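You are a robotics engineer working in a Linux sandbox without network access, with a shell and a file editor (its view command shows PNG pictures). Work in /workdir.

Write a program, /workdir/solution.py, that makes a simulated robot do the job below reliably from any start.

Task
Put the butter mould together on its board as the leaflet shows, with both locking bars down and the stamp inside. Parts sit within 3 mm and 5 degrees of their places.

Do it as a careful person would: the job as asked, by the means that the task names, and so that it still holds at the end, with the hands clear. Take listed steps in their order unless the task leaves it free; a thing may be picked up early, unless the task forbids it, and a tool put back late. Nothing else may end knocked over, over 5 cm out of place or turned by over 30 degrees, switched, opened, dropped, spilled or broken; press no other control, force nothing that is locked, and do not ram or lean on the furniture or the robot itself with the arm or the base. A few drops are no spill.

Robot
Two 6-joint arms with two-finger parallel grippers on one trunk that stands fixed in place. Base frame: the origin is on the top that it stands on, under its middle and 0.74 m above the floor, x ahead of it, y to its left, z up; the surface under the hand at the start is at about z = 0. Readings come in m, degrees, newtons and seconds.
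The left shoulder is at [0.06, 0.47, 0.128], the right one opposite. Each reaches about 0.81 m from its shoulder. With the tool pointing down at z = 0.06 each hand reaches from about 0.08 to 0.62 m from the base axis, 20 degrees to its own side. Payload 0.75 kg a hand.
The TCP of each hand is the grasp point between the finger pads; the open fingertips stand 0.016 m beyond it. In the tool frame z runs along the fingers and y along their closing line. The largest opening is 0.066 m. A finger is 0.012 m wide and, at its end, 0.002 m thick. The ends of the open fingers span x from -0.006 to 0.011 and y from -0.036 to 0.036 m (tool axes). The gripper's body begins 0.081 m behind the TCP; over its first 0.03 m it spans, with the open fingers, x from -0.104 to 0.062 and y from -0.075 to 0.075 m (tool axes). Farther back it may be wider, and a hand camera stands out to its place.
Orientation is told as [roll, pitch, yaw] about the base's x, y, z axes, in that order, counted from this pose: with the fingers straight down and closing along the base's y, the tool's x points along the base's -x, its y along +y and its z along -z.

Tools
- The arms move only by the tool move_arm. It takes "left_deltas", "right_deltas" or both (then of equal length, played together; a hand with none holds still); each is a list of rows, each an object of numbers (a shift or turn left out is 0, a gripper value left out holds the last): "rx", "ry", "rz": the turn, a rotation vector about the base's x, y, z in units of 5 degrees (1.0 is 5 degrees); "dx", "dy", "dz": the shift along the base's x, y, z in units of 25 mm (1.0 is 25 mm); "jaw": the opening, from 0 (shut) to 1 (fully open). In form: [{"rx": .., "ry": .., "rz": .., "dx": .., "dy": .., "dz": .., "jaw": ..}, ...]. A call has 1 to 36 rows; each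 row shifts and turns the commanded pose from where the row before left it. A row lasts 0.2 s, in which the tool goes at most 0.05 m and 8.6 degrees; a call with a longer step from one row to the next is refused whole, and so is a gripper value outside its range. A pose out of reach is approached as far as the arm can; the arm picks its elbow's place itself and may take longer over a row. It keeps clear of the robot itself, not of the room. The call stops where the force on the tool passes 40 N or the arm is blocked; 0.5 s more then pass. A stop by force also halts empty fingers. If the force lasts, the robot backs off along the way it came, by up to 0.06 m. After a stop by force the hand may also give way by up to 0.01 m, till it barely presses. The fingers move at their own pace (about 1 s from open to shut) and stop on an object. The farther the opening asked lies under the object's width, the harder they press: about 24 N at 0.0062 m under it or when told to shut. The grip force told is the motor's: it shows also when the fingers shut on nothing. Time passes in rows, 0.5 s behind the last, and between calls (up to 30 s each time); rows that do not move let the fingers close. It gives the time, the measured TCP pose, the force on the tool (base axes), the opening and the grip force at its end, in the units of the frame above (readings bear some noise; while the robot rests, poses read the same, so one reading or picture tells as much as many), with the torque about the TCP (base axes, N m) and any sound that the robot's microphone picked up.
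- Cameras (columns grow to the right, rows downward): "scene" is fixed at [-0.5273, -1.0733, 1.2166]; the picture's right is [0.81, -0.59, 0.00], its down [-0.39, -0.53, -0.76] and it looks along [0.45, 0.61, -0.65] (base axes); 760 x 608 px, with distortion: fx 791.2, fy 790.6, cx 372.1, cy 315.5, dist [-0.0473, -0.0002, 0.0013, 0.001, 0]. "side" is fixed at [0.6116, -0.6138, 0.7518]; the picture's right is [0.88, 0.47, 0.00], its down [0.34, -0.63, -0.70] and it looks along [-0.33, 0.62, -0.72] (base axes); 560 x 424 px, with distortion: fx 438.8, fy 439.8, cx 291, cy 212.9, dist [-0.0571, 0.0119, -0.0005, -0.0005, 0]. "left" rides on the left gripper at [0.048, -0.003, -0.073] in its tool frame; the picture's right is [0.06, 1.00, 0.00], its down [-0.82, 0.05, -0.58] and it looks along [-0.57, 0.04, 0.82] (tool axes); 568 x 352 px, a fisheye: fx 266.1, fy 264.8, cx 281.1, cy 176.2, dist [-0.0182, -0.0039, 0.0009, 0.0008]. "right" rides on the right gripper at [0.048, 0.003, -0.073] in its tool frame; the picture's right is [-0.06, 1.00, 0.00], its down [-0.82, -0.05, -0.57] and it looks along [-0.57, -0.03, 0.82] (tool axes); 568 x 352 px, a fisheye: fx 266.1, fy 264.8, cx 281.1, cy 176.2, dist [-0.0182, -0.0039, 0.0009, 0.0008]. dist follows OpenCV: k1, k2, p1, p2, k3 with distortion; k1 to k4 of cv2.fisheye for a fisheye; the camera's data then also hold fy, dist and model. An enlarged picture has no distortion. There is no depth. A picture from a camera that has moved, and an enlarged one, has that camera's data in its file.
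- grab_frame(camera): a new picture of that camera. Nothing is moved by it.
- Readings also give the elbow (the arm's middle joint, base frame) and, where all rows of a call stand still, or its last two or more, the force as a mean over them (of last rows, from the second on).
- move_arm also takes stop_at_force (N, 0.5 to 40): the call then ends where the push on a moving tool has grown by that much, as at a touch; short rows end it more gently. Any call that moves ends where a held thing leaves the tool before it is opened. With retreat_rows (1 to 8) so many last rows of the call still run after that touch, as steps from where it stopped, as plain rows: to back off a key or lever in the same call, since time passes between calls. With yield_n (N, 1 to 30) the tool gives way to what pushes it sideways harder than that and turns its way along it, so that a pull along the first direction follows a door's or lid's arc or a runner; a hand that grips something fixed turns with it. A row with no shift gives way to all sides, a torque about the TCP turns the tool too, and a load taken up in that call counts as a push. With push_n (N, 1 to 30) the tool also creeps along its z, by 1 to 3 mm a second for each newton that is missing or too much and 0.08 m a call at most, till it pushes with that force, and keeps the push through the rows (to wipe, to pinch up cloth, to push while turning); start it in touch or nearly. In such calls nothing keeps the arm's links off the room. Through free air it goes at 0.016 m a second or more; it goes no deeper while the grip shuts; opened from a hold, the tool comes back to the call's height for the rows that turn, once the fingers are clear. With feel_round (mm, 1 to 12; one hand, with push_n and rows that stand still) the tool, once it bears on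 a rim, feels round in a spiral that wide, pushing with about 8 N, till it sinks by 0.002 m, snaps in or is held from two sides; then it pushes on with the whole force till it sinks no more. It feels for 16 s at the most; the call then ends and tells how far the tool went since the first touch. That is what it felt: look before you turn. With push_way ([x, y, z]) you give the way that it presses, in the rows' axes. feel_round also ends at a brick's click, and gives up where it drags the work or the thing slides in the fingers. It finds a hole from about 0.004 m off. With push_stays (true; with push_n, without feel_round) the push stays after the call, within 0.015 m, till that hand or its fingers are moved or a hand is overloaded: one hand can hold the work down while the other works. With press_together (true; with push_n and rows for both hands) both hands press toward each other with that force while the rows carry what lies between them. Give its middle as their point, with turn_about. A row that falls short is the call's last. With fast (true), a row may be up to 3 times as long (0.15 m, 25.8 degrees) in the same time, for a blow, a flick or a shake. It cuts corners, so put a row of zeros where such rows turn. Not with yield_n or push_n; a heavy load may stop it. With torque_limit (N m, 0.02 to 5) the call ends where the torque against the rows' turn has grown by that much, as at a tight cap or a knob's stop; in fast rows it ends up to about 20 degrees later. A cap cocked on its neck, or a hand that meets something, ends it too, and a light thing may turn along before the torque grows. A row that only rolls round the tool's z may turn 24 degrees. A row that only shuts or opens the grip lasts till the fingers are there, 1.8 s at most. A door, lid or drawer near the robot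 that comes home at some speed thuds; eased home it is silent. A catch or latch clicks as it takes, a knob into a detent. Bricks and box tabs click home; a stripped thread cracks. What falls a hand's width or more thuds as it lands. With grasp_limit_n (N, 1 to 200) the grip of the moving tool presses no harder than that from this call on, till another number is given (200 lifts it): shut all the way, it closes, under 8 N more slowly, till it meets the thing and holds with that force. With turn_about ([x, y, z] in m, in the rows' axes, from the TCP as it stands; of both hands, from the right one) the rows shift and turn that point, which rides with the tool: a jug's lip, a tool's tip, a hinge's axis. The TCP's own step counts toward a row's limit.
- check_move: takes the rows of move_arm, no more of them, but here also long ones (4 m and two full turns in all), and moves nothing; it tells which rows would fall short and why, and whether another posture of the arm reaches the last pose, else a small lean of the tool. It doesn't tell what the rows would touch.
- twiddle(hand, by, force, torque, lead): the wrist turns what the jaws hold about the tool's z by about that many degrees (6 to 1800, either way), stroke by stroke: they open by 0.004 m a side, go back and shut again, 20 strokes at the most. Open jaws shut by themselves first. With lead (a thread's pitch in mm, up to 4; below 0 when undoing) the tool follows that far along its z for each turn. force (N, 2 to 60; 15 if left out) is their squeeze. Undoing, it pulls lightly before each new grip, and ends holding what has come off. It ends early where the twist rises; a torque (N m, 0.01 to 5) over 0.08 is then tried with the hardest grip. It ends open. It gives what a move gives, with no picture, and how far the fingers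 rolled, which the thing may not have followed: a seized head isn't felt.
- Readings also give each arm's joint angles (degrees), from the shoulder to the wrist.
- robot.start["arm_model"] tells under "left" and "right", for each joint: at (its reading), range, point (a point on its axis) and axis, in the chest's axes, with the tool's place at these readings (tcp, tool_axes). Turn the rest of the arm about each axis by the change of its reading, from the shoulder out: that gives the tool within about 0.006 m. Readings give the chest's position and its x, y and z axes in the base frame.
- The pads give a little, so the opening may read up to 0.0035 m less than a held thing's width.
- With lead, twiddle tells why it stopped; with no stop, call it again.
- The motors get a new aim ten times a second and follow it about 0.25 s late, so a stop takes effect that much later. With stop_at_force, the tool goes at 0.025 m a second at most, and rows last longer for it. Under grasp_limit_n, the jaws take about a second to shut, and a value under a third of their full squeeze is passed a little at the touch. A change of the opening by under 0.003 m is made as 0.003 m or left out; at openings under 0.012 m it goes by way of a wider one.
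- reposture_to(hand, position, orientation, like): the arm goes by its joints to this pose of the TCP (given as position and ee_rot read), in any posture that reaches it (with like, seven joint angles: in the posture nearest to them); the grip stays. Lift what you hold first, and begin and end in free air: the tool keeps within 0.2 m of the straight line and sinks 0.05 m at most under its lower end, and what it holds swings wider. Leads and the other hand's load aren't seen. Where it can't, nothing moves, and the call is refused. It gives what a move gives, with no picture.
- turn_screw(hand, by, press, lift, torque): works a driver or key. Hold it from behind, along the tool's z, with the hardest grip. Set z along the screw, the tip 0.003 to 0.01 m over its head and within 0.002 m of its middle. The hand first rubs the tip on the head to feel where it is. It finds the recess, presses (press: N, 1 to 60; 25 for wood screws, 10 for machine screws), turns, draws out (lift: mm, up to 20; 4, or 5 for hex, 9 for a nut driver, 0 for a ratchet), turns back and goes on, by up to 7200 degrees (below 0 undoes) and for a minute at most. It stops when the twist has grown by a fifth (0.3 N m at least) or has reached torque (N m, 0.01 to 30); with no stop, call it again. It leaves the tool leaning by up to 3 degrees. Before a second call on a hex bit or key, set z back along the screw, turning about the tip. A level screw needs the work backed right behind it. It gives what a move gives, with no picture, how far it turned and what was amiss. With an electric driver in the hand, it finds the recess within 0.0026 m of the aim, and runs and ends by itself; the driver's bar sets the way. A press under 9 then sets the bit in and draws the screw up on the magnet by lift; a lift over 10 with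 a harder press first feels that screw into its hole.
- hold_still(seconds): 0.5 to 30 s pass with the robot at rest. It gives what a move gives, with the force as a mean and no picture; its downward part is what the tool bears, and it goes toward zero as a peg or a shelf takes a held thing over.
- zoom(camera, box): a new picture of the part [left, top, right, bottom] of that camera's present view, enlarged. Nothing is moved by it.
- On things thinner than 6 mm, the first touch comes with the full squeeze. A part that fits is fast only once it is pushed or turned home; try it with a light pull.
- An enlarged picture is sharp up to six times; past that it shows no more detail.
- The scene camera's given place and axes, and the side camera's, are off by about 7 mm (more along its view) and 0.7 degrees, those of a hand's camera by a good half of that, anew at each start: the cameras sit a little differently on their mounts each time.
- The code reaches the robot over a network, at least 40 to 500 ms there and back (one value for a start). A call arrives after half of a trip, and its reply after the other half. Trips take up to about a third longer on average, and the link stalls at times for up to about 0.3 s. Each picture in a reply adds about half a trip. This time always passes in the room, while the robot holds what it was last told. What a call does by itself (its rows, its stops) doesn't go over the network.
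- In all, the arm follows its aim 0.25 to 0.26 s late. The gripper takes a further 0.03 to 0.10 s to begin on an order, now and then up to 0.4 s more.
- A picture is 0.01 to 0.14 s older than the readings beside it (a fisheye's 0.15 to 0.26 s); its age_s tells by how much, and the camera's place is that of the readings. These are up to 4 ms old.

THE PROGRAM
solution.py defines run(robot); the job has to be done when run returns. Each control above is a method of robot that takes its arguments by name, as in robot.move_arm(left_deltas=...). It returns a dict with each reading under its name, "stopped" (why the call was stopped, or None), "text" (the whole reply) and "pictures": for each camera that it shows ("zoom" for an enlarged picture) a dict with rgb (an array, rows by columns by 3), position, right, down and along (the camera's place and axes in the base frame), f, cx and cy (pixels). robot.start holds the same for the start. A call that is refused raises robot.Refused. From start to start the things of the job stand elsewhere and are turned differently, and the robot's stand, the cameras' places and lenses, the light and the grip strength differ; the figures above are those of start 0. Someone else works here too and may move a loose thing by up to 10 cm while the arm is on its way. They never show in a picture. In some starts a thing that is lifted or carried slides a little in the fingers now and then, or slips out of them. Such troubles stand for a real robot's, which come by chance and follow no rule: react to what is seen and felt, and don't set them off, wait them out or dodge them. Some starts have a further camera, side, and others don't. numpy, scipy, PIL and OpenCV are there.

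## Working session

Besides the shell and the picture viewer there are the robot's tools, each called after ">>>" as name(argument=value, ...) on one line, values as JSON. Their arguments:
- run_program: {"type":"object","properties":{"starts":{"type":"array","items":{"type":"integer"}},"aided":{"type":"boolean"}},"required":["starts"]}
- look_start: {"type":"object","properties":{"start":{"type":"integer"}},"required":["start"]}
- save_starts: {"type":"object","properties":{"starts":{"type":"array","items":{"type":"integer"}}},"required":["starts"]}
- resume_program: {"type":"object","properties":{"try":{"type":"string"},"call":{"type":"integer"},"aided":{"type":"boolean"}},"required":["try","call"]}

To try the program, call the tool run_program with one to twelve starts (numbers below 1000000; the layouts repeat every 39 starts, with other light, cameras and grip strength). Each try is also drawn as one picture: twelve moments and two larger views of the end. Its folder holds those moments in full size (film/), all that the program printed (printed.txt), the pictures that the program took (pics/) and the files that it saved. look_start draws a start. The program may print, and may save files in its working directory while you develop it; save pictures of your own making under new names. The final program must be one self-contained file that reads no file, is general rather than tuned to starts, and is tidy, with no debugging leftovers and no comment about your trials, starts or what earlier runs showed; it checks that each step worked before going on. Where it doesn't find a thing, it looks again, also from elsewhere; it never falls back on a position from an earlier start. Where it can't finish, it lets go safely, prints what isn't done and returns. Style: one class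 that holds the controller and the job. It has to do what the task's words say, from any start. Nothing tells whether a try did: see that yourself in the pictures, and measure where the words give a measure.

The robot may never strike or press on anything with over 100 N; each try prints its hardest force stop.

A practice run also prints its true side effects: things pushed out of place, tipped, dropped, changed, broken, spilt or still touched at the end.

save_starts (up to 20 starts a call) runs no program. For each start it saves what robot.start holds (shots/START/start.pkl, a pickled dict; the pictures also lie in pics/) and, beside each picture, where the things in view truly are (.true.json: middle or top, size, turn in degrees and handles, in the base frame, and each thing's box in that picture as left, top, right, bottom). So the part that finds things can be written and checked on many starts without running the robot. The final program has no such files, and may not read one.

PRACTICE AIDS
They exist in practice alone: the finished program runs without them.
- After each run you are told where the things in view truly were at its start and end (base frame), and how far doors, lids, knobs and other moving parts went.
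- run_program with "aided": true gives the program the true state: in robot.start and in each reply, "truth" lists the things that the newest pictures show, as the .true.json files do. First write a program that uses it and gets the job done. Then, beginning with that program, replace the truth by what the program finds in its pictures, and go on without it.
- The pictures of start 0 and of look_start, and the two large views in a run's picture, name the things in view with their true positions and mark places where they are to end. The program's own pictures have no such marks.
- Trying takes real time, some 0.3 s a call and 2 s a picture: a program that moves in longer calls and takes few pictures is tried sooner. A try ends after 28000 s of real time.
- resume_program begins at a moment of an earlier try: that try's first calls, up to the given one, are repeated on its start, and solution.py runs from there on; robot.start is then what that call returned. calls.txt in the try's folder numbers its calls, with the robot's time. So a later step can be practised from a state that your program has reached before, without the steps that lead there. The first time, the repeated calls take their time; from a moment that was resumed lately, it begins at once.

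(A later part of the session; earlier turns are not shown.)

```bash
cd /workdir && cat st.sh vs.py rp2.py; cat src/dev_exp11.py; grep -v "step\|look" runs/032_start201/out.txt | head -80
```

```text
#!/bin/bash
# summary of the runs with a prefix
for d in runs/$1*; do echo "== $d $(grep -c 'WORK.*True' $d/out.txt) ok, $(grep -c 'WORK.*False' $d/out.txt) retries, $(grep -c RELAY $d/out.txt) relays; $(tail -1 $d/out.txt)"; grep "DROP\|DRAG\|LEAN\|STRAIGHTEN\|SAY\|Error\|WORK.*False" $d/out.txt | grep -v "put together"| cut -c1-170 | head -${2:-8}; done
import sys,cv2,numpy as np,glob
d=sorted(glob.glob('runs/%s*'%sys.argv[1]))[0]
ims=[]
for n in sys.argv[2:]:
    i=cv2.imread(d+'/o/%04d.jpg'%int(n));cv2.putText(i,n,(5,25),0,0.9,(0,255,255),2);ims.append(i)
W=max(i.shape[1] for i in ims);rows=[];cur=[]
W=max(W,1700)
for i in ims:
    if sum(c.shape[1] for c in cur)+i.shape[1]>W+10: rows.append(cur);cur=[]
    cur.append(i)
rows.append(cur)
o=[]
for r in rows:
    h=max(i.shape[0] for i in r);x=np.hstack([np.pad(i,((0,h-i.shape[0]),(0,0),(0,0))) for i in r]);o.append(np.pad(x,((0,0),(0,W+10-x.shape[1]),(0,0))))
o=np.vstack(o);s=min(1,2000/o.shape[1],1600/o.shape[0])
cv2.imwrite('m.png',cv2.resize(o,None,fx=s,fy=s,interpolation=cv2.INTER_AREA))
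"""Offline replay of a recorded run: d=load(run,N) gives the controller as it was at PLAN after call N."""
from lib import *
import glob,lib
class Stop(BaseException): pass
class Replay:
    class Refused(Exception): pass
    def __init__(s,run,n,until):
        s.rec={}; f=open(run+'/o/rec.pkl','rb'); s.n=n; s.until=until; s.start={}
        try:
            while 1: r=pickle.load(f); s.rec[r[0]]=r
        except EOFError: pass
        zs=[k for k in s.rec if s.rec[k][1]=='zoom']; files=sorted(glob.glob(run+'/pics/*zoom.png'),key=lambda p:int(os.path.basename(p).split('_')[0]))
        s.png=dict(zip(zs[::-1],files[::-1]))
    def __getattr__(s,k):
        def f(**a):
            s.n+=1
            if s.n>s.until: raise Stop('until')
            n,kk,aa,r=s.rec[s.n]
            if kk!=k: raise Stop('diverged at %d: %s vs %s'%(n,k,kk))
            if k=='zoom': r['pictures']['zoom']['rgb']=cv2.imread(s.png[n])[:,:,::-1].copy()
            return r
        return f
def load(run,n,until=10**9,state=None):
    run=sorted(glob.glob('/workdir/runs/%s*'%run))[0]; os.makedirs('/tmp/rp%d/o'%os.getpid(),exist_ok=True); os.chdir('/tmp/rp%d'%os.getpid()); open('out.txt','w')
    r=Replay(run,n,until)
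    if n==0:
        r.start=pickle.load(open(run+'/o/start.pkl','rb')); return Dev(r)
    d=Dev.__new__(Dev); vars(d).update(pickle.load(open(state or run+'/o/state_%d.pkl'%n,'rb')))
    d.robot=Spy(r); d.robot.n=n; d.t0=time.time(); d.models={k:d.build_model(k) for k in SHAPES}
    return d
def go(d):
    try: d.move_part(d.left_to_do()[0])
    except Stop as e: print('stop',e)
    except LookupError as e: print('LookupError',e)
    print(open('out.txt').read())
_follow=Dev.follow
def follow(self,arm,tools,opening=None,pace=15*MM):
    if not hasattr(self,'rng'):
        self.rng=np.random.default_rng(int(os.getcwd().split('start')[-1].split('_')[0])); self.drops=0
    if arm.held and pace==45*MM and self.drops<DROPS and self.rng.random()<PDROP and len(tools)>4:
        self.drops+=1; k=max(3,int(len(tools)*self.rng.uniform(*SPAN))); rf=self.rows_for
        def rows_for(moves):
            rows=rf(moves); rows[max(len(rows)-4,0)]['jaw']=1.0; return rows
        self.rows_for=rows_for
        try: _follow(self,arm,tools[:k],opening,pace)
        finally: del self.rows_for
        self.P('DROP',arm.held.kind,k,len(tools),'board frame',np.round(carry(inv(self.board.T),arm.held.T[:3,3])*1000)); self.lose(arm)
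    _follow(self,arm,tools,opening,pace)
Dev.follow=follow
DROPS=4; PDROP=0.5; SPAN=(0.2,0.85)
  12   93 SCAN sssllrrxxx lost [] bo(186,69,-70) en(170,-199,150) en(261,-217,27) ba(335,-231,102) ba(257,-380,27) si(431,4,-60) si(134,284,7) st(391,258,46)
  13   99 PLAN side left lean 0>0 up [ 0. -0.  1.] [ 0.  0. 41.] from [0.134 0.284] to [0.15  0.055 0.014] 
  50  160 WORK side True calls 15
  53  164 RELEASE [  0.41   0.44   0.12 |  0.17  -0.07  -0.00] [-1.3  5.7 15.5] board [186.1  67.8]
  58  184 PLAN side left lean 16>16 up [ 0. -0.  1.] [ 0.  0. 41.] from [0.431 0.004] to [0.408 0.072 0.   ] RELAY
  93  237 SETDOWN [0.003 0.005 1.   ] low -0.4 [-0.7  0.5  5.6]
  98  244 PLAN side left lean 0>0 up [ 0. -0.  1.] [ 0.  0. 41.] from [0.408 0.072] to [0.221 0.082 0.014] 
 115  272 DROP side 12 21 board frame [ 42. 103. 130.]
 115  272 FORGET side [0.297 0.064 0.13 ]
 115  272 SAY Looking again: the side slipped out of the fingers.
 127  329 SCAN ssssllrrxxxx lost [] bo(185,69,-70) en(170,-199,149) en(261,-217,27) ba(335,-231,102) ba(257,-379,27) st(391,258,46) si(335,60,172 up[0.13 0.07 0.99])
 127  331 PLAN side left lean 9>0 up [0.13 0.07 0.99] [ 0.  0. 41.] from [0.335 0.06 ] to [0.221 0.082 0.014] 
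 133  340 SAY Looking again: the side is the other way round.
 145  362 SCAN sssllrrxxx lost [] bo(185,69,-70) en(170,-199,149) en(261,-217,27) ba(335,-231,102) ba(257,-379,27) st(391,259,46) si(339,60,-8 up[-0.14 -0.07  0.99])
 145  363 PLAN side left lean 4>8 up [-0.14 -0.07  0.99] [ 0.  0. 41.] from [0.339 0.06 ] to [0.221 0.082 0.014] 
 180  448 WORK side True calls 14
 183  452 RELEASE [ -0.44  -0.36   0.01 | -0.23  -0.01  -0.20] [-0.3  1.2 12.6] board [185.5  69.4]
 188  460 PLAN end right lean 0>0 up [-0. -0.  1.] [ 0.  0. 38.] from [ 0.261 -0.217] to [0.205 0.017 0.022] 
 252  566 LEAN 11.500 [ -0.46   1.75   1.34 | 11.33   0.07  -0.01]
 268  597 WORK end False calls 55
 278  617 DROP end 9 18 board frame [ 261. -105.  132.]
 278  617 FORGET end [ 0.184 -0.209  0.132]
 278  617 SAY Looking again: the end slipped out of the fingers.
 290  657 SCAN ssssllrrxxxx lost [] bo(189,73,-69) en(169,-200,149) ba(333,-231,102) ba(256,-380,27) st(390,258,46) en(360,-121,26 up[ 0. -1. -0.])
 290  658 STRAIGHTEN
 296  672 LEAN 11.500 [  0.72   0.17   1.38 | 13.71  -0.03   0.15]
 306  685 LEAN 0.000 [  0.77   0.57   0.07 | -0.35  -0.04   0.06]
 306  685 STRAIGHTEN
 320  706 LEAN 0.000 [  0.37  -0.01  -0.01 | -0.09  -0.01   0.01]
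 320  706 PLAN end right lean 0>0 up [-0.  0.  1.] [ 0.  0. 38.] from [ 0.169 -0.2  ] to [0.209 0.021 0.022] 
 364  780 WORK end False calls 22
 433  887 WORK end False calls 62
 465      SHORT move_arm 3 rows: right hand out of reach, approached as far as the arm can: row 1 (row 1: joint 5 at its end (1 is at the shoulder); short by 0.003 m and 0.0 degrees)
 490  977 WORK end False calls 50
 493      SHORT move_arm 4 rows: right hand out of reach, approached as far as the arm can: row 2 (row 2: joint 5 at its end (1 is at the shoulder); short by 0.009 m and 7.0 degrees)
 497 1009 LEAN 11.500 [  0.65   0.69   1.31 | 11.47   0.08   0.03]
 497 1009 LEAN 11.500 [ -0.13   0.51   1.29 | 13.90  -0.07  -0.03]
 514 1039 SETDOWN [0.009 0.    1.   ] low -0.5 [ 0.1 -1.7  7.8]
 517 1043 SAY Looking again: the end did not go into its place.
 529 1070 SCAN sssllrrxxx lost [] bo(195,71,-67) en(168,-200,149) ba(333,-231,102) ba(255,-379,27) st(389,259,46) en(359,-120,26 up[ 0. -1. -0.])
 529 1071 STRAIGHTEN
 547 1102 LEAN 0.000 [  0.65   0.58   0.01 | -0.28  -0.04   0.07]
 547 1102 STRAIGHTEN
 564 1124 LEAN 0.000 [  0.20   0.03   0.13 | -0.04   0.03   0.20]
 564 1124 PLAN end right lean 16>16 up [-0. -0.  1.] [ 0.  0. 38.] from [ 0.168 -0.2  ] to [0.216 0.019 0.022] 
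 623 1216 WORK end False calls 35
 665 1271 WORK end False calls 34
 697 1307 WORK end False calls 25
 728 1347 WORK end False calls 24
 767 1408 WORK end False calls 32
 786 1435 SETDOWN [ 0.007 -0.004  1.   ] low 0.2 [-0.9  0.5  7.6]
 789 1440 SAY Looking again: the end did not go into its place.
 801 1461 SCAN sssllrrxxx lost [] bo(195,71,-67) en(165,-201,149) ba(333,-230,102) ba(255,-378,27) st(389,260,46) en(359,-119,26 up[ 0. -1. -0.])
 801 1462 PLAN end right lean 16>16 up [-0. -0.  1.] [ 0.  0. 38.] from [ 0.165 -0.201] to [0.216 0.02  0.022] 
 813 1477 DROP end 4 22 board frame [ 231. -124.  121.]
 813 1477 FORGET end [ 0.17  -0.19   0.121]
 813 1477 SAY Looking again: the end slipped out of the fingers.
 825 1495 SCAN rrssssllxxxx lost [] bo(195,71,-67) ba(332,-230,102) ba(255,-378,27) st(389,260,46) en(359,-120,26 up[ 0. -1. -0.]) en(153,-195,153)
 825 1496 PLAN end right lean 16>16 up [-0.  0.  1.] [ 0.  0. 38.] from [ 0.153 -0.195] to [0.216 0.02  0.022] 
 874 1576 LEAN 11.500 [ -0.20   1.40   1.53 | 11.11  -0.03   0.01]
 874 1576 WORK end False calls 30
 881 1588 LEAN 11.500 [ -0.31   0.78   1.45 | 12.86  -0.09  -0.02]
 883 1592 DROP end 7 30 board frame [213. -72. 136.]
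 883 1592 FORGET end [ 0.217 -0.153  0.136]
 883 1592 SAY Looking again: the end slipped out of the fingers.
 895 1617 SCAN rrssssllxxxx lost ['end'] bo(196,70,-66) ba(332,-229,102) ba(254,-378,27) st(389,260,46) en(359,-120,25 up[ 0. -1. -0.])
 909 1649 SCAN ssssllrrxxxx lost ['end'] bo(196,70,-66) ba(332,-229,102) ba(254,-378,27) st(388,260,46) en(359,-120,25 up[ 0. -1. -0.])
 923 1686 SCAN ssssllrrxxxx lost ['end'] bo(196,70,-66) ba(332,-229,102) ba(254,-378,27) st(388,260,46) en(359,-120,26 up[ 0. -1. -0.])
 937 1720 SCAN rrssssllxxxx lost ['end'] bo(196,70,-66) ba(332,-230,102) ba(254,-378,27) st(388,260,46) en(359,-120,26 up[ 0. -1. -0.])
 951 1752 SCAN rrssssllxxxx lost ['end'] bo(196,70,-66) ba(332,-230,102) ba(254,-378,27) st(388,260,46) en(359,-121,25 up[ 0. -1. -0.])
 967 1785 SCAN ssssllrrxxxx lost ['end'] bo(196,69,-66) ba(332,-230,102) ba(254,-378,27) st(388,260,46) en(359,-121,25 up[ 0. -1. -0.])
 983 1817 SCAN ssssllrrxxxx lost ['end'] bo(196,69,-66) ba(332,-230,102) ba(254,-378,27) st(388,260,46) en(359,-121,26 up[ 0. -1. -0.])
 999 1851 SCAN ssssllrrxxxx lost ['end'] bo(196,69,-66) ba(332,-230,102) ba(254,-379,27) st(389,259,46) en(359,-121,25 up[ 0. -1. -0.])
1015 1884 SCAN ssssllrrxxxx lost ['end'] bo(196,69,-66) ba(332,-230,102) ba(254,-379,27) st(389,259,46) en(359,-121,25 up[ 0. -1. -0.])
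1031 1918 SCAN ssssllrrxxxx lost ['end'] bo(196,69,-66) ba(332,-230,102) ba(254,-379,27) st(389,259,46) en(359,-121,25 up[ 0. -1. -0.])
1047 1952 SCAN ssssllrrxxxx lost ['end'] bo(196,69,-66) ba(332,-230,102) ba(254,-379,27) st(389,259,46) en(359,-121,25 up[ 0. -1. -0.])
1063 1990 SCAN ssssllrrxxxx lost ['end'] bo(196,68,-66) ba(332,-231,102) ba(254,-379,27) st(389,259,46) en(359,-122,25 up[ 0. -1. -0.])
1079 2031 SCAN ssssllrrxxxx lost ['end'] bo(196,68,-66) ba(332,-231,102) ba(254,-379,27) st(389,259,46) en(359,-122,25 up[ 0. -1. -0.])
1079 2032 SAY Giving up: cannot find the end. Not in place: end, end, bar, bar, stamp.
1081 2043 END sim 1320.000 robot wall 1574.928
```

```bash
cd /workdir && sed -n '/DROP side 12/,/RELEASE/p' runs/032_start201/out.txt | cut -c1-200 | head -50; python3 vs.py 032_start201 127 131 133 145 149 151 156; ls runs/032_start201/o | head -60
```

```text
 115  272 DROP side 12 21 board frame [ 42. 103. 130.]
 115  272 FORGET side [0.297 0.064 0.13 ]
 115  272 SAY Looking again: the side slipped out of the fingers.
 127  329 SCAN ssssllrrxxxx lost [] bo(185,69,-70) en(170,-199,149) en(261,-217,27) ba(335,-231,102) ba(257,-379,27) st(391,258,46) si(335,60,172 up[0.13 0.07 0.99])
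 127  331 PLAN side left lean 9>0 up [0.13 0.07 0.99] [ 0.  0. 41.] from [0.335 0.06 ] to [0.221 0.082 0.014] 
 130  337   look l 1 d [  0.38   0.02  -0.63 |  0.08  -0.01   0.09]  bo0.99 si0.96 st0.94 si0.78
 133  340   look l 1 d [ -0.16   0.15  -0.24 |  0.09   0.05   0.01]  bo1.00 st1.00 si0.71
 133  340 SAY Looking again: the side is the other way round.
 145  362 SCAN sssllrrxxx lost [] bo(185,69,-70) en(170,-199,149) en(261,-217,27) ba(335,-231,102) ba(257,-379,27) st(391,259,46) si(339,60,-8 up[-0.14 -0.07  0.99])
 145  363 PLAN side left lean 4>8 up [-0.14 -0.07  0.99] [ 0.  0. 41.] from [0.339 0.06 ] to [0.221 0.082 0.014] 
 148  370   look l 1 d [  3.48  -0.95   0.05 | -0.08  -0.24   0.10]  bo0.99 si0.97 st0.94 si0.74
 152  373   look l 1 d [  0.05   0.18   0.12 |  0.06   0.02  -0.02]  bo0.92 si1.00 st1.00 si0.69
 157  403   look l 2 d [ -0.17   0.08  -0.19 |  0.01  -0.05   0.01] grip [-25.91   0.71   0.20 |  0.43   1.20   0.23] bo0.89 si0.77 si*0.83 st0.94
 161  418   look l 2 d [ -2.08   2.79   0.44 |  0.11   0.42  -0.09] grip [ -0.06  -0.05  -0.03 | -0.09  -0.17  -0.01] bo1.00 si0.98 si*0.81
 166  426   look l 4 d [ -0.20   0.14  -0.08 | -0.14  -0.05   0.02] grip [  0.06   0.32  -0.13 |  0.27   0.04  -0.03] bo0.98 si0.95 si*0.85
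 166  426    step side to 14 [ -2.24   1.03  25.18 |  0.37   2.20  -0.38] load 0.0 
 167  428    step side to 14 [ -1.96   0.91  19.64 |  0.40   2.30  -0.46] load 0.0 
 168  429    step side to 14 [ -1.48   0.30  16.08 |  0.22   2.33   0.06] load -0.0 
 169  430    step side to 14 [ -0.86  -0.01  13.44 |  0.15   2.03   0.03] load 1.2 
 170  432    step side to 14 [ -1.56   0.01  14.30 |  0.14   2.13   0.04] load -1.1 
 170  432    step side to 9.500 [ -1.56   0.01  14.30 |  0.14   2.13   0.04] load -1.1 
 171  433    step side to 9.500 [ -2.82  -0.24  13.46 |  0.13   2.43   0.11] load 0.4 
 172  435    step side to 9.500 [ -2.66  -0.34  12.66 |  0.14   2.42  -0.00] load 0.2 
 173  436    step side to 9.500 [ -1.81  -0.08   9.61 |  0.15   2.52  -0.06] load 0.0 
 173  436    step side to 7 [ -1.81  -0.08   9.61 |  0.15   2.52  -0.06] load 0.0 
 174  438    step side to 7 [ -1.39  -0.00   9.36 |  0.16   2.42  -0.05] load -0.3 
 175  439    step side to 7 [  0.29   0.03   7.30 |  0.18   2.33   0.02] load -0.3 
 175  439    step side to 4 [  0.29   0.03   7.30 |  0.18   2.33   0.02] load -0.3 
 176  441    step side to 4 [  0.25  -0.15   5.55 |  0.18   2.43  -0.01] load 0.0 
 177  443    step side to 4 [  1.55  -0.40   3.54 |  0.21   1.83   0.02] load 2.5 
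 177  443    step side to 0 [  1.55  -0.40   3.54 |  0.21   1.83   0.02] load 2.5 
 178  444    step side to 0 [  1.51  -0.10   0.57 |  0.25   0.53   0.02] load 2.3 
 179  446    step side to 0 [  1.36  -0.12   0.12 |  0.26   0.43   0.02] load 2.6 
 180  448    step side to 0 [  0.61  -0.28   0.19 |  0.16   0.32  -0.08] load 8.3 
 180  448 WORK side True calls 14
 183  451   look l 2 d [  0.18  -0.03  -0.10 |  0.09  -0.03   0.09] grip [  0.14  -0.25  -0.05 | -0.33  -0.27  -0.01] bo0.98 si0.99 si*0.89 st1.00
 183  452 RELEASE [ -0.44  -0.36   0.01 | -0.23  -0.01  -0.20] [-0.3  1.2 12.6] board [185.5  69.4]
0012.jpg
0018.jpg
0020.jpg
0026.jpg
0030.jpg
0035.jpg
0053.jpg
0058.jpg
0061.jpg
0064.jpg
0073.jpg
0079.jpg
0084.jpg
0098.jpg
0101.jpg
0104.jpg
0113.jpg
0127.jpg
0130.jpg
0133.jpg
0145.jpg
0148.jpg
0152.jpg
0157.jpg
0161.jpg
0166.jpg
0183.jpg
0188.jpg
0193.jpg
0195.jpg
0202.jpg
0206.jpg
0213.jpg
0224.jpg
0227.jpg
0231.jpg
0235.jpg
0240.jpg
0246.jpg
0252.jpg
0255.jpg
0260.jpg
0265.jpg
0276.jpg
0290.jpg
0296.jpg
0300.jpg
0306.jpg
0310.jpg
0314.jpg
0320.jpg
0325.jpg
0327.jpg
0332.jpg
0336.jpg
0342.jpg
0351.jpg
0356.jpg
0361.jpg
0371.jpg[ WARN:0@0.056] global loadsave.cpp:275 findDecoder imread_('runs/032_start201/o/0131.jpg'): can't open/read file: check file path/integrity
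[ WARN:0@0.093] global loadsave.cpp:275 findDecoder imread_('runs/032_start201/o/0149.jpg'): can't open/read file: check file path/integrity
[ WARN:0@0.093] global loadsave.cpp:275 findDecoder imread_('runs/032_start201/o/0151.jpg'): can't open/read file: check file path/integrity
[ WARN:0@0.093] global loadsave.cpp:275 findDecoder imread_('runs/032_start201/o/0156.jpg'): can't open/read file: check file path/integrity
Traceback (most recent call last):
  File "/workdir/vs.py", line 6, in <module>
    W=max(i.shape[1] for i in ims);rows=[];cur=[]
  File "/workdir/vs.py", line 6, in <genexpr>
    W=max(i.shape[1] for i in ims);rows=[];cur=[]
          ^^^^^^^
AttributeError: 'NoneType' object has no attribute 'shape'
```

View /workdir/m.png

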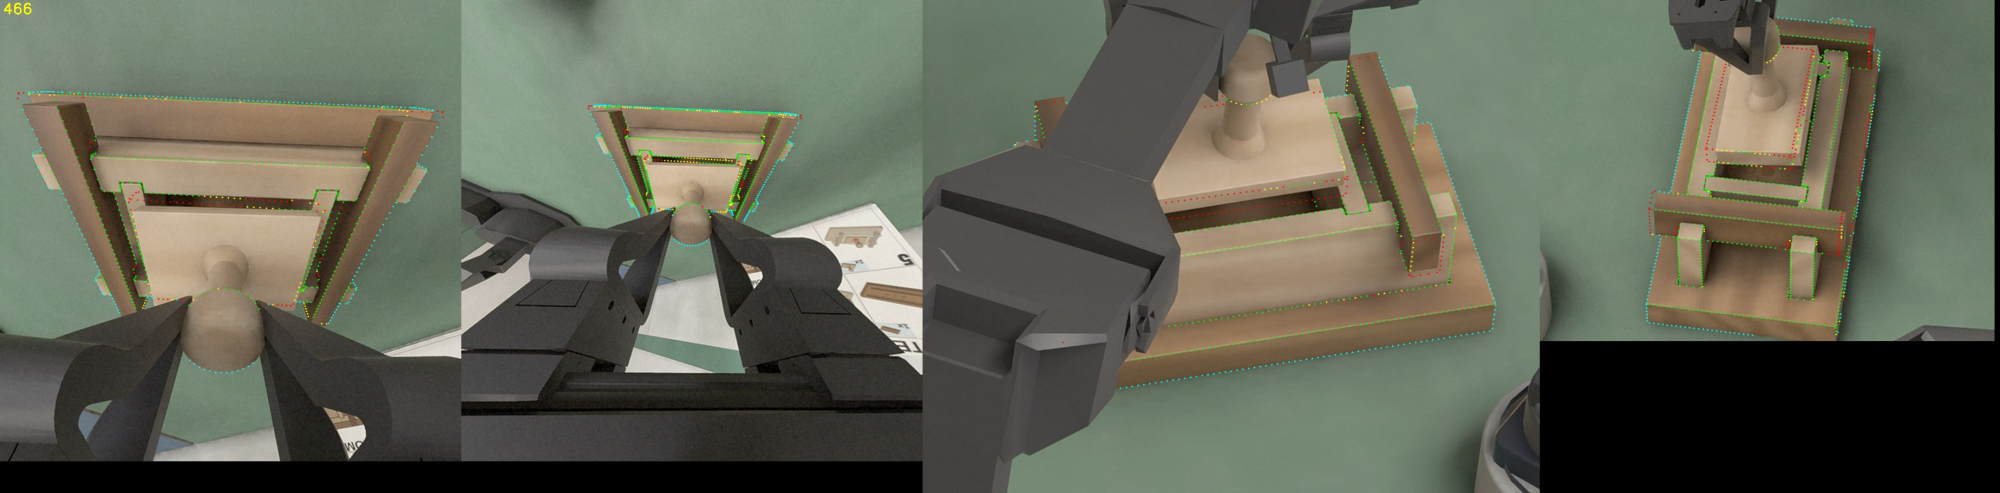

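```bash
cd /workdir && python3 vs.py 032_start201 133 152 157 183 && cp m.png m1.png && python3 vs.py 032_start201 127
```

```text
(no output)
```

View /workdir/m1.png

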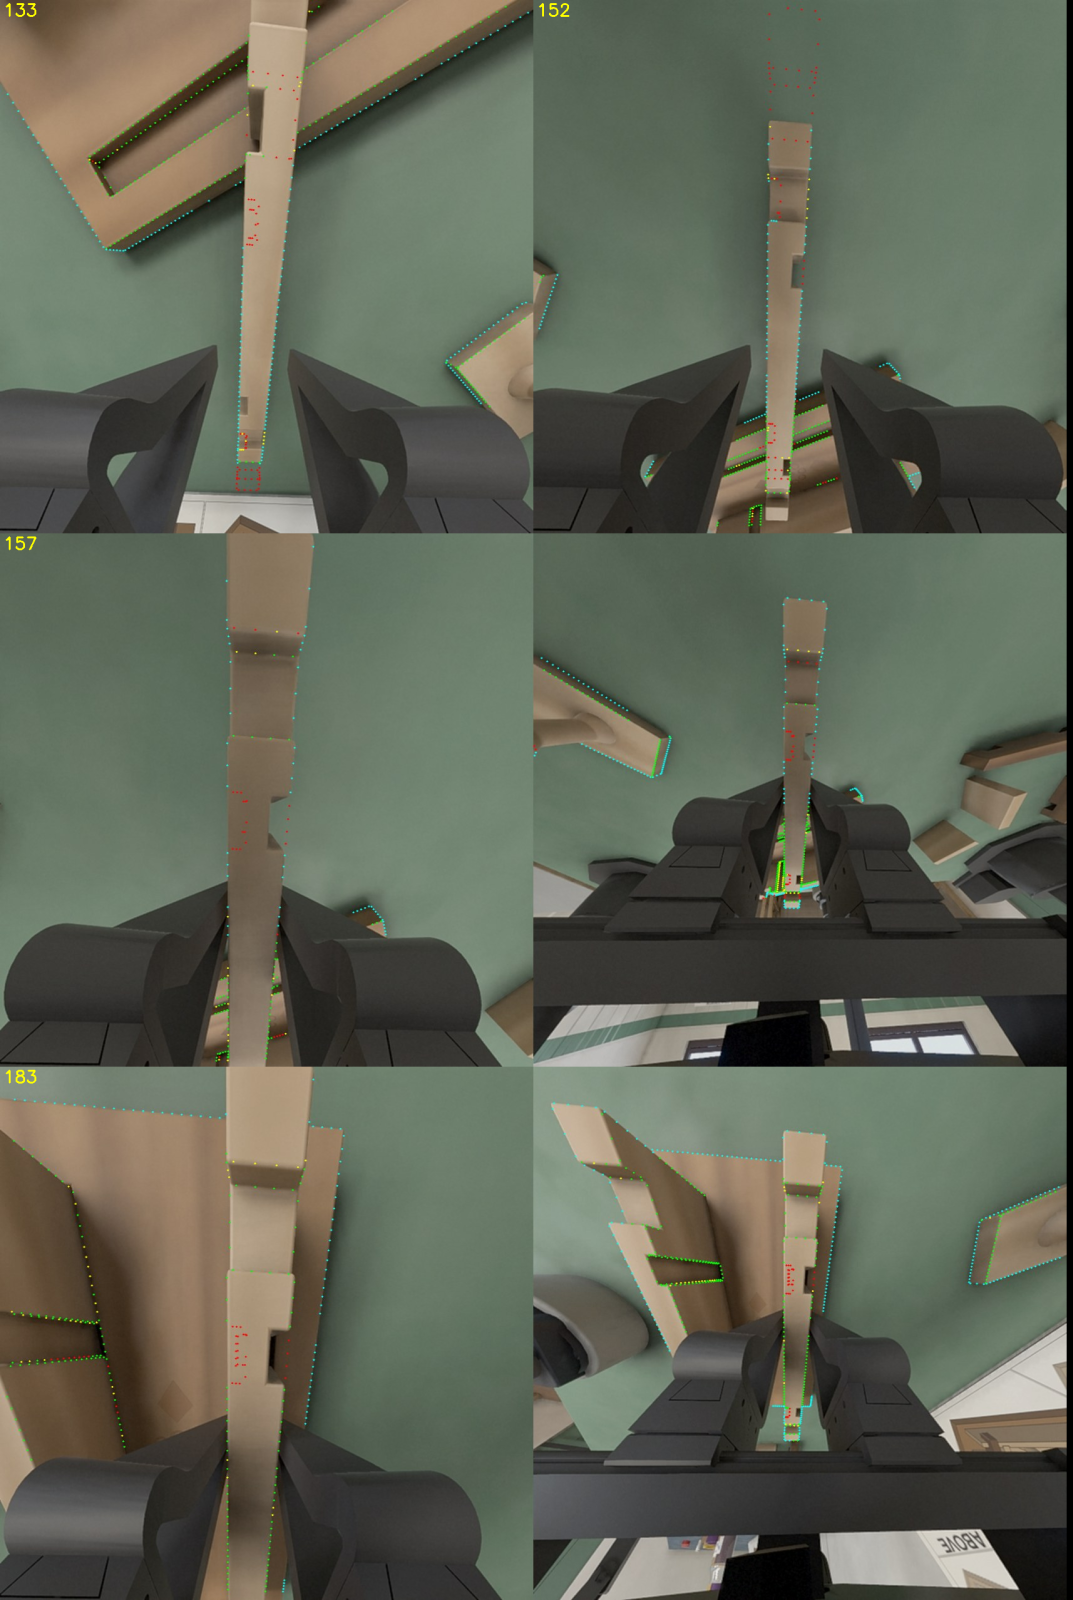

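View /workdir/m.png

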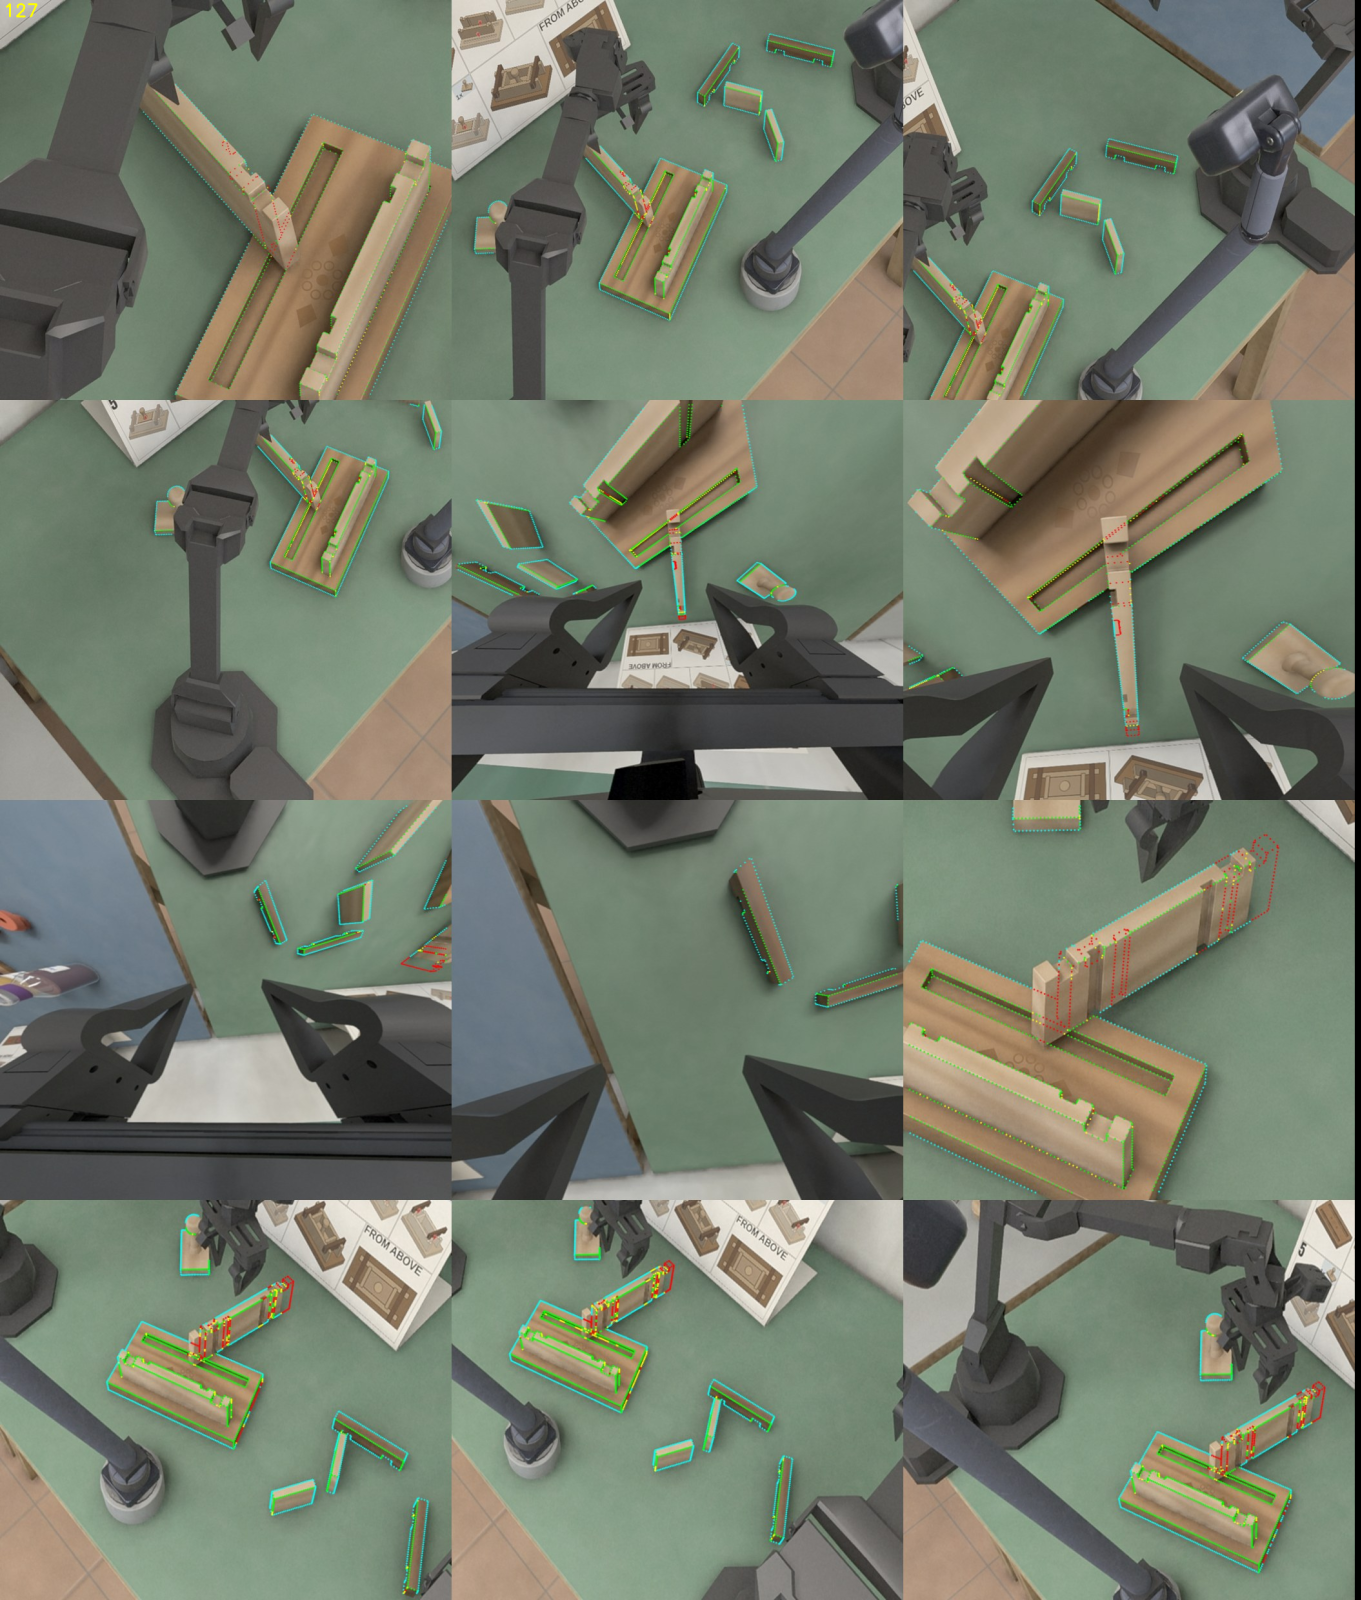

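```bash
cd /workdir && grep -v "step\|  look" runs/032_start207/out.txt | cut -c1-230 | sed -n '1,200p' | grep -v "^.*WORK.*True\|RELEASE" | head -70
```

```text
  12   88 SCAN sssllrrxxx lost [] bo(251,25,-28) st(434,209,145) en(126,-176,36) si(331,363,99) si(184,228,-168) ba(424,35,92) en(223,-296,160) ba(332,-613,-0)
  13   95 PLAN side left lean 0>0 up [-0.  0.  1.] [ 0.  0. 41.] from [0.331 0.363] to [0.269 0.058 0.014] 
  27  122 DROP side 9 18 board frame [-10. 212. 122.]
  27  122 FORGET side [0.342 0.216 0.122]
  27  122 SAY Looking again: the side slipped out of the fingers.
  39  147 SCAN llssssrrxxxx lost [] bo(251,25,-28) st(435,209,145) en(125,-176,36) si(184,228,-168) ba(424,36,92) en(222,-296,160) ba(337,-616,-0) si(323,283,110)
  39  147 PLAN side left lean 0>0 up [ 0. -0.  1.] [ 0.  0. 41.] from [0.184 0.228] to [0.269 0.059 0.014] 
  85  223 PLAN side left lean 0>0 up [ 0. -0.  1.] [ 0.  0. 41.] from [0.323 0.283] to [ 0.233 -0.008  0.014] 
 131  305 PLAN end right lean 0>0 up [-0. -0.  1.] [ 0.  0. 38.] from [ 0.125 -0.176] to [ 0.3   -0.002  0.022] 
 187  397 PLAN end right lean 8>8 up [-0. -0.  1.] [ 0.  0. 38.] from [ 0.222 -0.296] to [0.201 0.051 0.022] 
 199  418 DROP end 9 13 board frame [ 40. -87. 118.]
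 199  418 FORGET end [ 0.246 -0.071  0.118]
 199  418 SAY Looking again: the end slipped out of the fingers.
 211  470 SCAN ssssllrrxxxx lost [] bo(250,24,-28) st(434,209,145) ba(424,36,92) ba(337,-616,-0) en(304,-148,16 up[ 0.32 -0.95  0.04])
 211  483 PLAN end right lean 22>50 up [ 0.32 -0.95  0.04] [30. -8. 26.] from [ 0.304 -0.148] to [ 0.26  -0.148  0.034] RELAY
 216  501 FORGET end [ 0.308 -0.147  0.021]
 216  501 SAY Looking again: the end is not where it was.
 229  559 SCAN rrssssllxxxx lost [] bo(250,24,-28) st(434,209,145) ba(424,35,92) ba(343,-616,-0) en(304,-149,16 up[ 0.3  -0.95  0.04])
 229  566 PLAN end right lean 23>50 up [ 0.3  -0.95  0.04] [30. -8. 26.] from [ 0.304 -0.149] to [ 0.06  -0.208  0.034] RELAY
 235  580 FORGET end [ 0.306 -0.148  0.02 ]
 235  580 SAY Looking again: the end is not where it was.
 248  633 SCAN rrssssllxxxx lost [] bo(250,24,-28) st(433,209,145) ba(423,35,92) ba(355,-616,-0) en(303,-149,16 up[ 0.3  -0.95  0.04])
 248  649 PLAN end right lean 23>50 up [ 0.3  -0.95  0.04] [30. -8. 26.] from [ 0.303 -0.149] to [ 0.036 -0.22   0.034] RELAY
 262  676 SAY Looking again: the fingers missed the end.
 273  702 SCAN sssllrrxxx lost [] bo(248,25,-28) st(433,208,145) ba(423,35,92) ba(358,-616,-0) en(294,-145,15 up[ 0.34 -0.93 -0.17])
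 273  711 PLAN end right lean 22>50 up [ 0.34 -0.93 -0.17] [-10.  -8.  26.] from [ 0.294 -0.145] to [ 0.184 -0.236  0.034] RELAY
 286  739   STOPPED stopped in row 5 (right hand): the force on the tool passed its limit at 44 N (the readings are from after the stop); the commanded pose is now the measured one stopped in row 5 (right hand): the force on the t
 286  739 SAY Looking again: stopped in row 5 (right hand): the force on the tool passed its limit at 44 N (the readings are from after the stop); the commanded pose is now the measured one.
 297  771 SCAN sssllrrxxx lost [] bo(248,25,-28) st(433,209,145) ba(423,35,92) ba(356,-616,-0) en(294,-145,15 up[ 0.33 -0.93 -0.17])
 297  781 PLAN end right lean 23>50 up [ 0.33 -0.93 -0.17] [-10.  -8.  26.] from [ 0.294 -0.145] to [ 0.312 -0.176  0.034] RELAY
 310  800   STOPPED stopped in row 4 (right hand): the force on the tool passed its limit at 54 N (the readings are from after the stop); the commanded pose is now the measured one stopped in row 4 (right hand): the force on the t
 310  800 SAY Looking again: stopped in row 4 (right hand): the force on the tool passed its limit at 54 N (the readings are from after the stop); the commanded pose is now the measured one.
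 321  834 SCAN sssllrrxxx lost [] bo(249,26,-28) st(433,209,145) ba(423,35,92) ba(355,-616,-0) en(294,-145,15 up[ 0.33 -0.93 -0.17])
 321  843 PLAN end right lean 22>50 up [ 0.33 -0.93 -0.17] [-10.  -8.  26.] from [ 0.294 -0.145] to [ 0.24  -0.132  0.034] RELAY
 332  862 SAY Looking again: the fingers missed the end.
 343  890 SCAN sssllrrxxx lost [] bo(249,26,-28) st(433,209,145) ba(423,36,92) ba(353,-616,-0) en(294,-144,15 up[ 0.33 -0.93 -0.18])
 343  906 PLAN end right lean 23>50 up [ 0.33 -0.93 -0.18] [-10.  -8.  26.] from [ 0.294 -0.144] to [ 0.248 -0.116  0.034] RELAY
 356  932   STOPPED stopped in row 4 (right hand): the force on the tool passed its limit at 51 N (the readings are from after the stop); the commanded pose is now the measured one stopped in row 4 (right hand): the force on the t
 356  932 SAY Looking again: stopped in row 4 (right hand): the force on the tool passed its limit at 51 N (the readings are from after the stop); the commanded pose is now the measured one.
 367  956 SCAN sssllrrxxx lost [] bo(249,26,-28) st(433,209,145) ba(423,36,92) ba(352,-616,-0) en(295,-144,15 up[ 0.33 -0.93 -0.17])
 367  965 PLAN end right lean 22>50 up [ 0.33 -0.93 -0.17] [-10.  -8.  26.] from [ 0.295 -0.144] to [ 0.404 -0.156  0.034] RELAY
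 380  991   STOPPED stopped in row 4 (right hand): the force on the tool passed its limit at 50 N (the readings are from after the stop); the commanded pose is now the measured one stopped in row 4 (right hand): the force on the t
 380  991 SAY Looking again: stopped in row 4 (right hand): the force on the tool passed its limit at 50 N (the readings are from after the stop); the commanded pose is now the measured one.
 391 1020 SCAN sssllrrxxx lost [] bo(249,26,-28) st(433,209,145) ba(423,36,92) ba(351,-616,-0) en(295,-144,15 up[ 0.33 -0.93 -0.17])
 391 1040 PLAN end right lean 22>50 up [ 0.33 -0.93 -0.17] [-10.  -8.  26.] from [ 0.295 -0.144] to [ 0.08  -0.228  0.034] RELAY
 404 1068   STOPPED stopped in row 4 (right hand): the force on the tool passed its limit at 49 N (the readings are from after the stop); the commanded pose is now the measured one stopped in row 4 (right hand): the force on the t
 404 1068 SAY Looking again: stopped in row 4 (right hand): the force on the tool passed its limit at 49 N (the readings are from after the stop); the commanded pose is now the measured one.
 415 1098 SCAN sssllrrxxx lost [] bo(249,27,-28) st(433,209,145) ba(423,36,92) ba(350,-616,-0) en(295,-144,15 up[ 0.33 -0.93 -0.17])
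 415 1113 PLAN end right lean 23>50 up [ 0.33 -0.93 -0.17] [-10.  -8.  26.] from [ 0.295 -0.144] to [0.112 0.232 0.034] RELAY
 426 1137 SAY Looking again: the fingers missed the end.
 437 1160 SCAN sssllrrxxx lost [] bo(249,27,-28) st(433,209,145) ba(423,36,92) ba(347,-616,-0) en(295,-144,15 up[ 0.33 -0.93 -0.17])
 437 1177 PLAN end right lean 0>0 up [ 0.33 -0.93 -0.17] [  7. -21.  22.] from [ 0.295 -0.144] to [ 0.35  -0.239  0.026] DRAG
 445 1200 FORGET end [ 0.35  -0.239  0.026]
 457 1223 SCAN rrssssllxxxx lost [] bo(250,27,-28) st(433,209,145) ba(423,36,92) ba(346,-616,-0) en(336,-189,41 up[ 0. -1.  0.])
 457 1226 PLAN end right lean 34>56 up [ 0. -1.  0.] [29. -9. 26.] from [ 0.336 -0.189] to [ 0.188 -0.132  0.034] RELAY
 472 1256 DROP end 17 27 board frame [ 104. -141.  159.]
 472 1256 FORGET end [ 0.276 -0.146  0.159]
 472 1256 SAY Looking again: the end slipped out of the fingers.
 484 1284 SCAN ssssllrrxxxx lost [] bo(250,27,-28) st(433,209,145) ba(423,36,92) ba(346,-615,-0) en(275,-167,32 up[ 0. -1.  0.])
 484 1294 PLAN end right lean 40>50 up [ 0. -1.  0.] [-30.  -8.  26.] from [ 0.275 -0.167] to [ 0.056 -0.216  0.034] RELAY
 516 1335 SETDOWN [-1.     0.003 -0.004] low -1.1 [1.2 0.3 6.8]
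 521 1348 PLAN end right lean 42>48 up [-1.  0. -0.] [ 0.  0. 38.] from [ 0.056 -0.215] to [ 0.432 -0.136  0.   ] RELAY
 538 1384 DROP end 17 30 board frame [ 112. -260.  122.]
 538 1384 FORGET end [ 0.228 -0.254  0.122]
 538 1384 SAY Looking again: the end slipped out of the fingers.
 550 1409 SCAN ssssllrrxxxx lost [] bo(250,27,-28) st(433,209,145) ba(423,36,92) ba(346,-616,-0) en(211,-373,97)
 550 1410 PLAN end right lean 8>8 up [-0.  0.  1.] [ 0.  0. 38.] from [ 0.211 -0.373] to [0.2   0.054 0.022] 
 605 1492 PLAN bar right lean 0>0 up [0. 0. 1.] [ 0.  0. 25.] from [ 0.346 -0.616] to [ 0.323 -0.012  0.056] 
 612 1505 SAY Looking again: the fingers missed the bar.
 624 1525 SCAN sssllrrxxx lost [] bo(250,27,-28) st(434,209,145) ba(424,36,92) ba(345,-616,-0)
```

```bash
cd /workdir && ls runs/032_start207/o | sed -n '30,75p' | tr '\n' ' '; grep -A14 "^ 273 .*PLAN" runs/032_start207/out.txt | cut -c1-160; python3 vs.py 032_start207 211; sed -n '/^ 605/,$p' runs/032_start207/out.txt | cut -c1-170 | head -20
```

```text
0211.jpg 0214.jpg 0216.jpg 0229.jpg 0232.jpg 0235.jpg 0248.jpg 0251.jpg 0253.jpg 0257.jpg 0273.jpg 0276.jpg 0278.jpg 0285.jpg 0297.jpg 0300.jpg 0302.jpg 0309.jpg 0321.jpg 0324.jpg 0326.jpg 0331.jpg 0343.jpg 0346.jpg 0348.jpg 0355.jpg 0367.jpg 0370.jpg 0372.jpg 0379.jpg 0391.jpg 0394.jpg 0396.jpg 0403.jpg 0415.jpg 0418.jpg 0420.jpg 0425.jpg 0437.jpg 0441.jpg 0457.jpg 0460.jpg 0462.jpg 0465.jpg 0470.jpg 0484.jpg  273  711 PLAN end right lean 22>50 up [ 0.34 -0.93 -0.17] [-10.  -8.  26.] from [ 0.294 -0.145] to [ 0.184 -0.236  0.034] RELAY
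 276  722   look r 1 d [ -2.34  -0.39   0.32 | -0.27   0.31   0.21]  bo1.00 en0.00 si0.42 ba1.00 si1.00 en0.99
 278  725   look r 1 d [ -0.19   0.33   0.07 |  0.01   0.05   0.04]  bo0.99 si0.96 en0.99
 285  737   look r 2 d [  0.05   0.11  -0.13 | -0.02  -0.05   0.02]  bo1.00 si0.89 en0.99 ba1.00
 286  739   STOPPED stopped in row 5 (right hand): the force on the tool passed its limit at 44 N (the readings are from after the stop); the commanded pose is 
 286  739 SAY Looking again: stopped in row 5 (right hand): the force on the tool passed its limit at 44 N (the readings are from after the stop); the commanded
 297  771 SCAN sssllrrxxx lost [] bo(248,25,-28) st(433,209,145) ba(423,35,92) ba(356,-616,-0) en(294,-145,15 up[ 0.33 -0.93 -0.17])
 297  781 PLAN end right lean 23>50 up [ 0.33 -0.93 -0.17] [-10.  -8.  26.] from [ 0.294 -0.145] to [ 0.312 -0.176  0.034] RELAY
 300  788   look r 1 d [ -0.44   0.48  -0.99 | -0.02   0.15   0.06]  bo0.99 en0.00 si0.58 ba1.00 si0.98 en0.97
 302  790   look r 1 d [ -0.32  -0.07   0.39 | -0.09  -0.01   0.07]  bo0.99 si1.00 en0.97
 309  798   look r 2 d [  0.06   0.15   0.16 | -0.01  -0.02   0.03]  bo1.00 si0.96 en0.99 ba1.00
 310  800   STOPPED stopped in row 4 (right hand): the force on the tool passed its limit at 54 N (the readings are from after the stop); the commanded pose is 
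 310  800 SAY Looking again: stopped in row 4 (right hand): the force on the tool passed its limit at 54 N (the readings are from after the stop); the commanded
 321  834 SCAN sssllrrxxx lost [] bo(249,26,-28) st(433,209,145) ba(423,35,92) ba(355,-616,-0) en(294,-145,15 up[ 0.33 -0.93 -0.17])
 321  843 PLAN end right lean 22>50 up [ 0.33 -0.93 -0.17] [-10.  -8.  26.] from [ 0.294 -0.145] to [ 0.24  -0.132  0.034] RELAY
 605 1492   look r 2 d [ -0.14  -0.13   0.10 |  0.00   0.03  -0.00]  bo0.99 en0.43 si0.85 ba1.00 si0.95 en0.98
 605 1492 PLAN bar right lean 0>0 up [0. 0. 1.] [ 0.  0. 25.] from [ 0.346 -0.616] to [ 0.323 -0.012  0.056] 
 608 1499   look r 1 d [ -0.00  -2.61   0.53 | -0.40   0.00  -0.05]  ba0.63
 610 1502   look r 1 d [  0.00   0.84  -0.02 |  0.11  -0.00   0.05]  ba0.68
 612 1505 SAY Looking again: the fingers missed the bar.
 624 1525 SCAN sssllrrxxx lost [] bo(250,27,-28) st(434,209,145) ba(424,36,92) ba(345,-616,-0)
 624 1526 PLAN bar right lean 0>0 up [-0.  0.  1.] [ 0.  0. 25.] from [ 0.345 -0.616] to [ 0.323 -0.012  0.056] 
 627 1533   look r 1 d [ -1.36   0.39   1.58 | -0.50   0.55   0.23]  bo1.00 ba0.52
 627 1533 FORGET bar [ 0.345 -0.616 -0.   ]
 627 1533 SAY Looking again: the bar is not where it was.
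 627 1533 SAY Giving up: too many setbacks. Not in place: bar, bar, stamp.
 630 1539 END sim 864.800 robot wall 983.495
```

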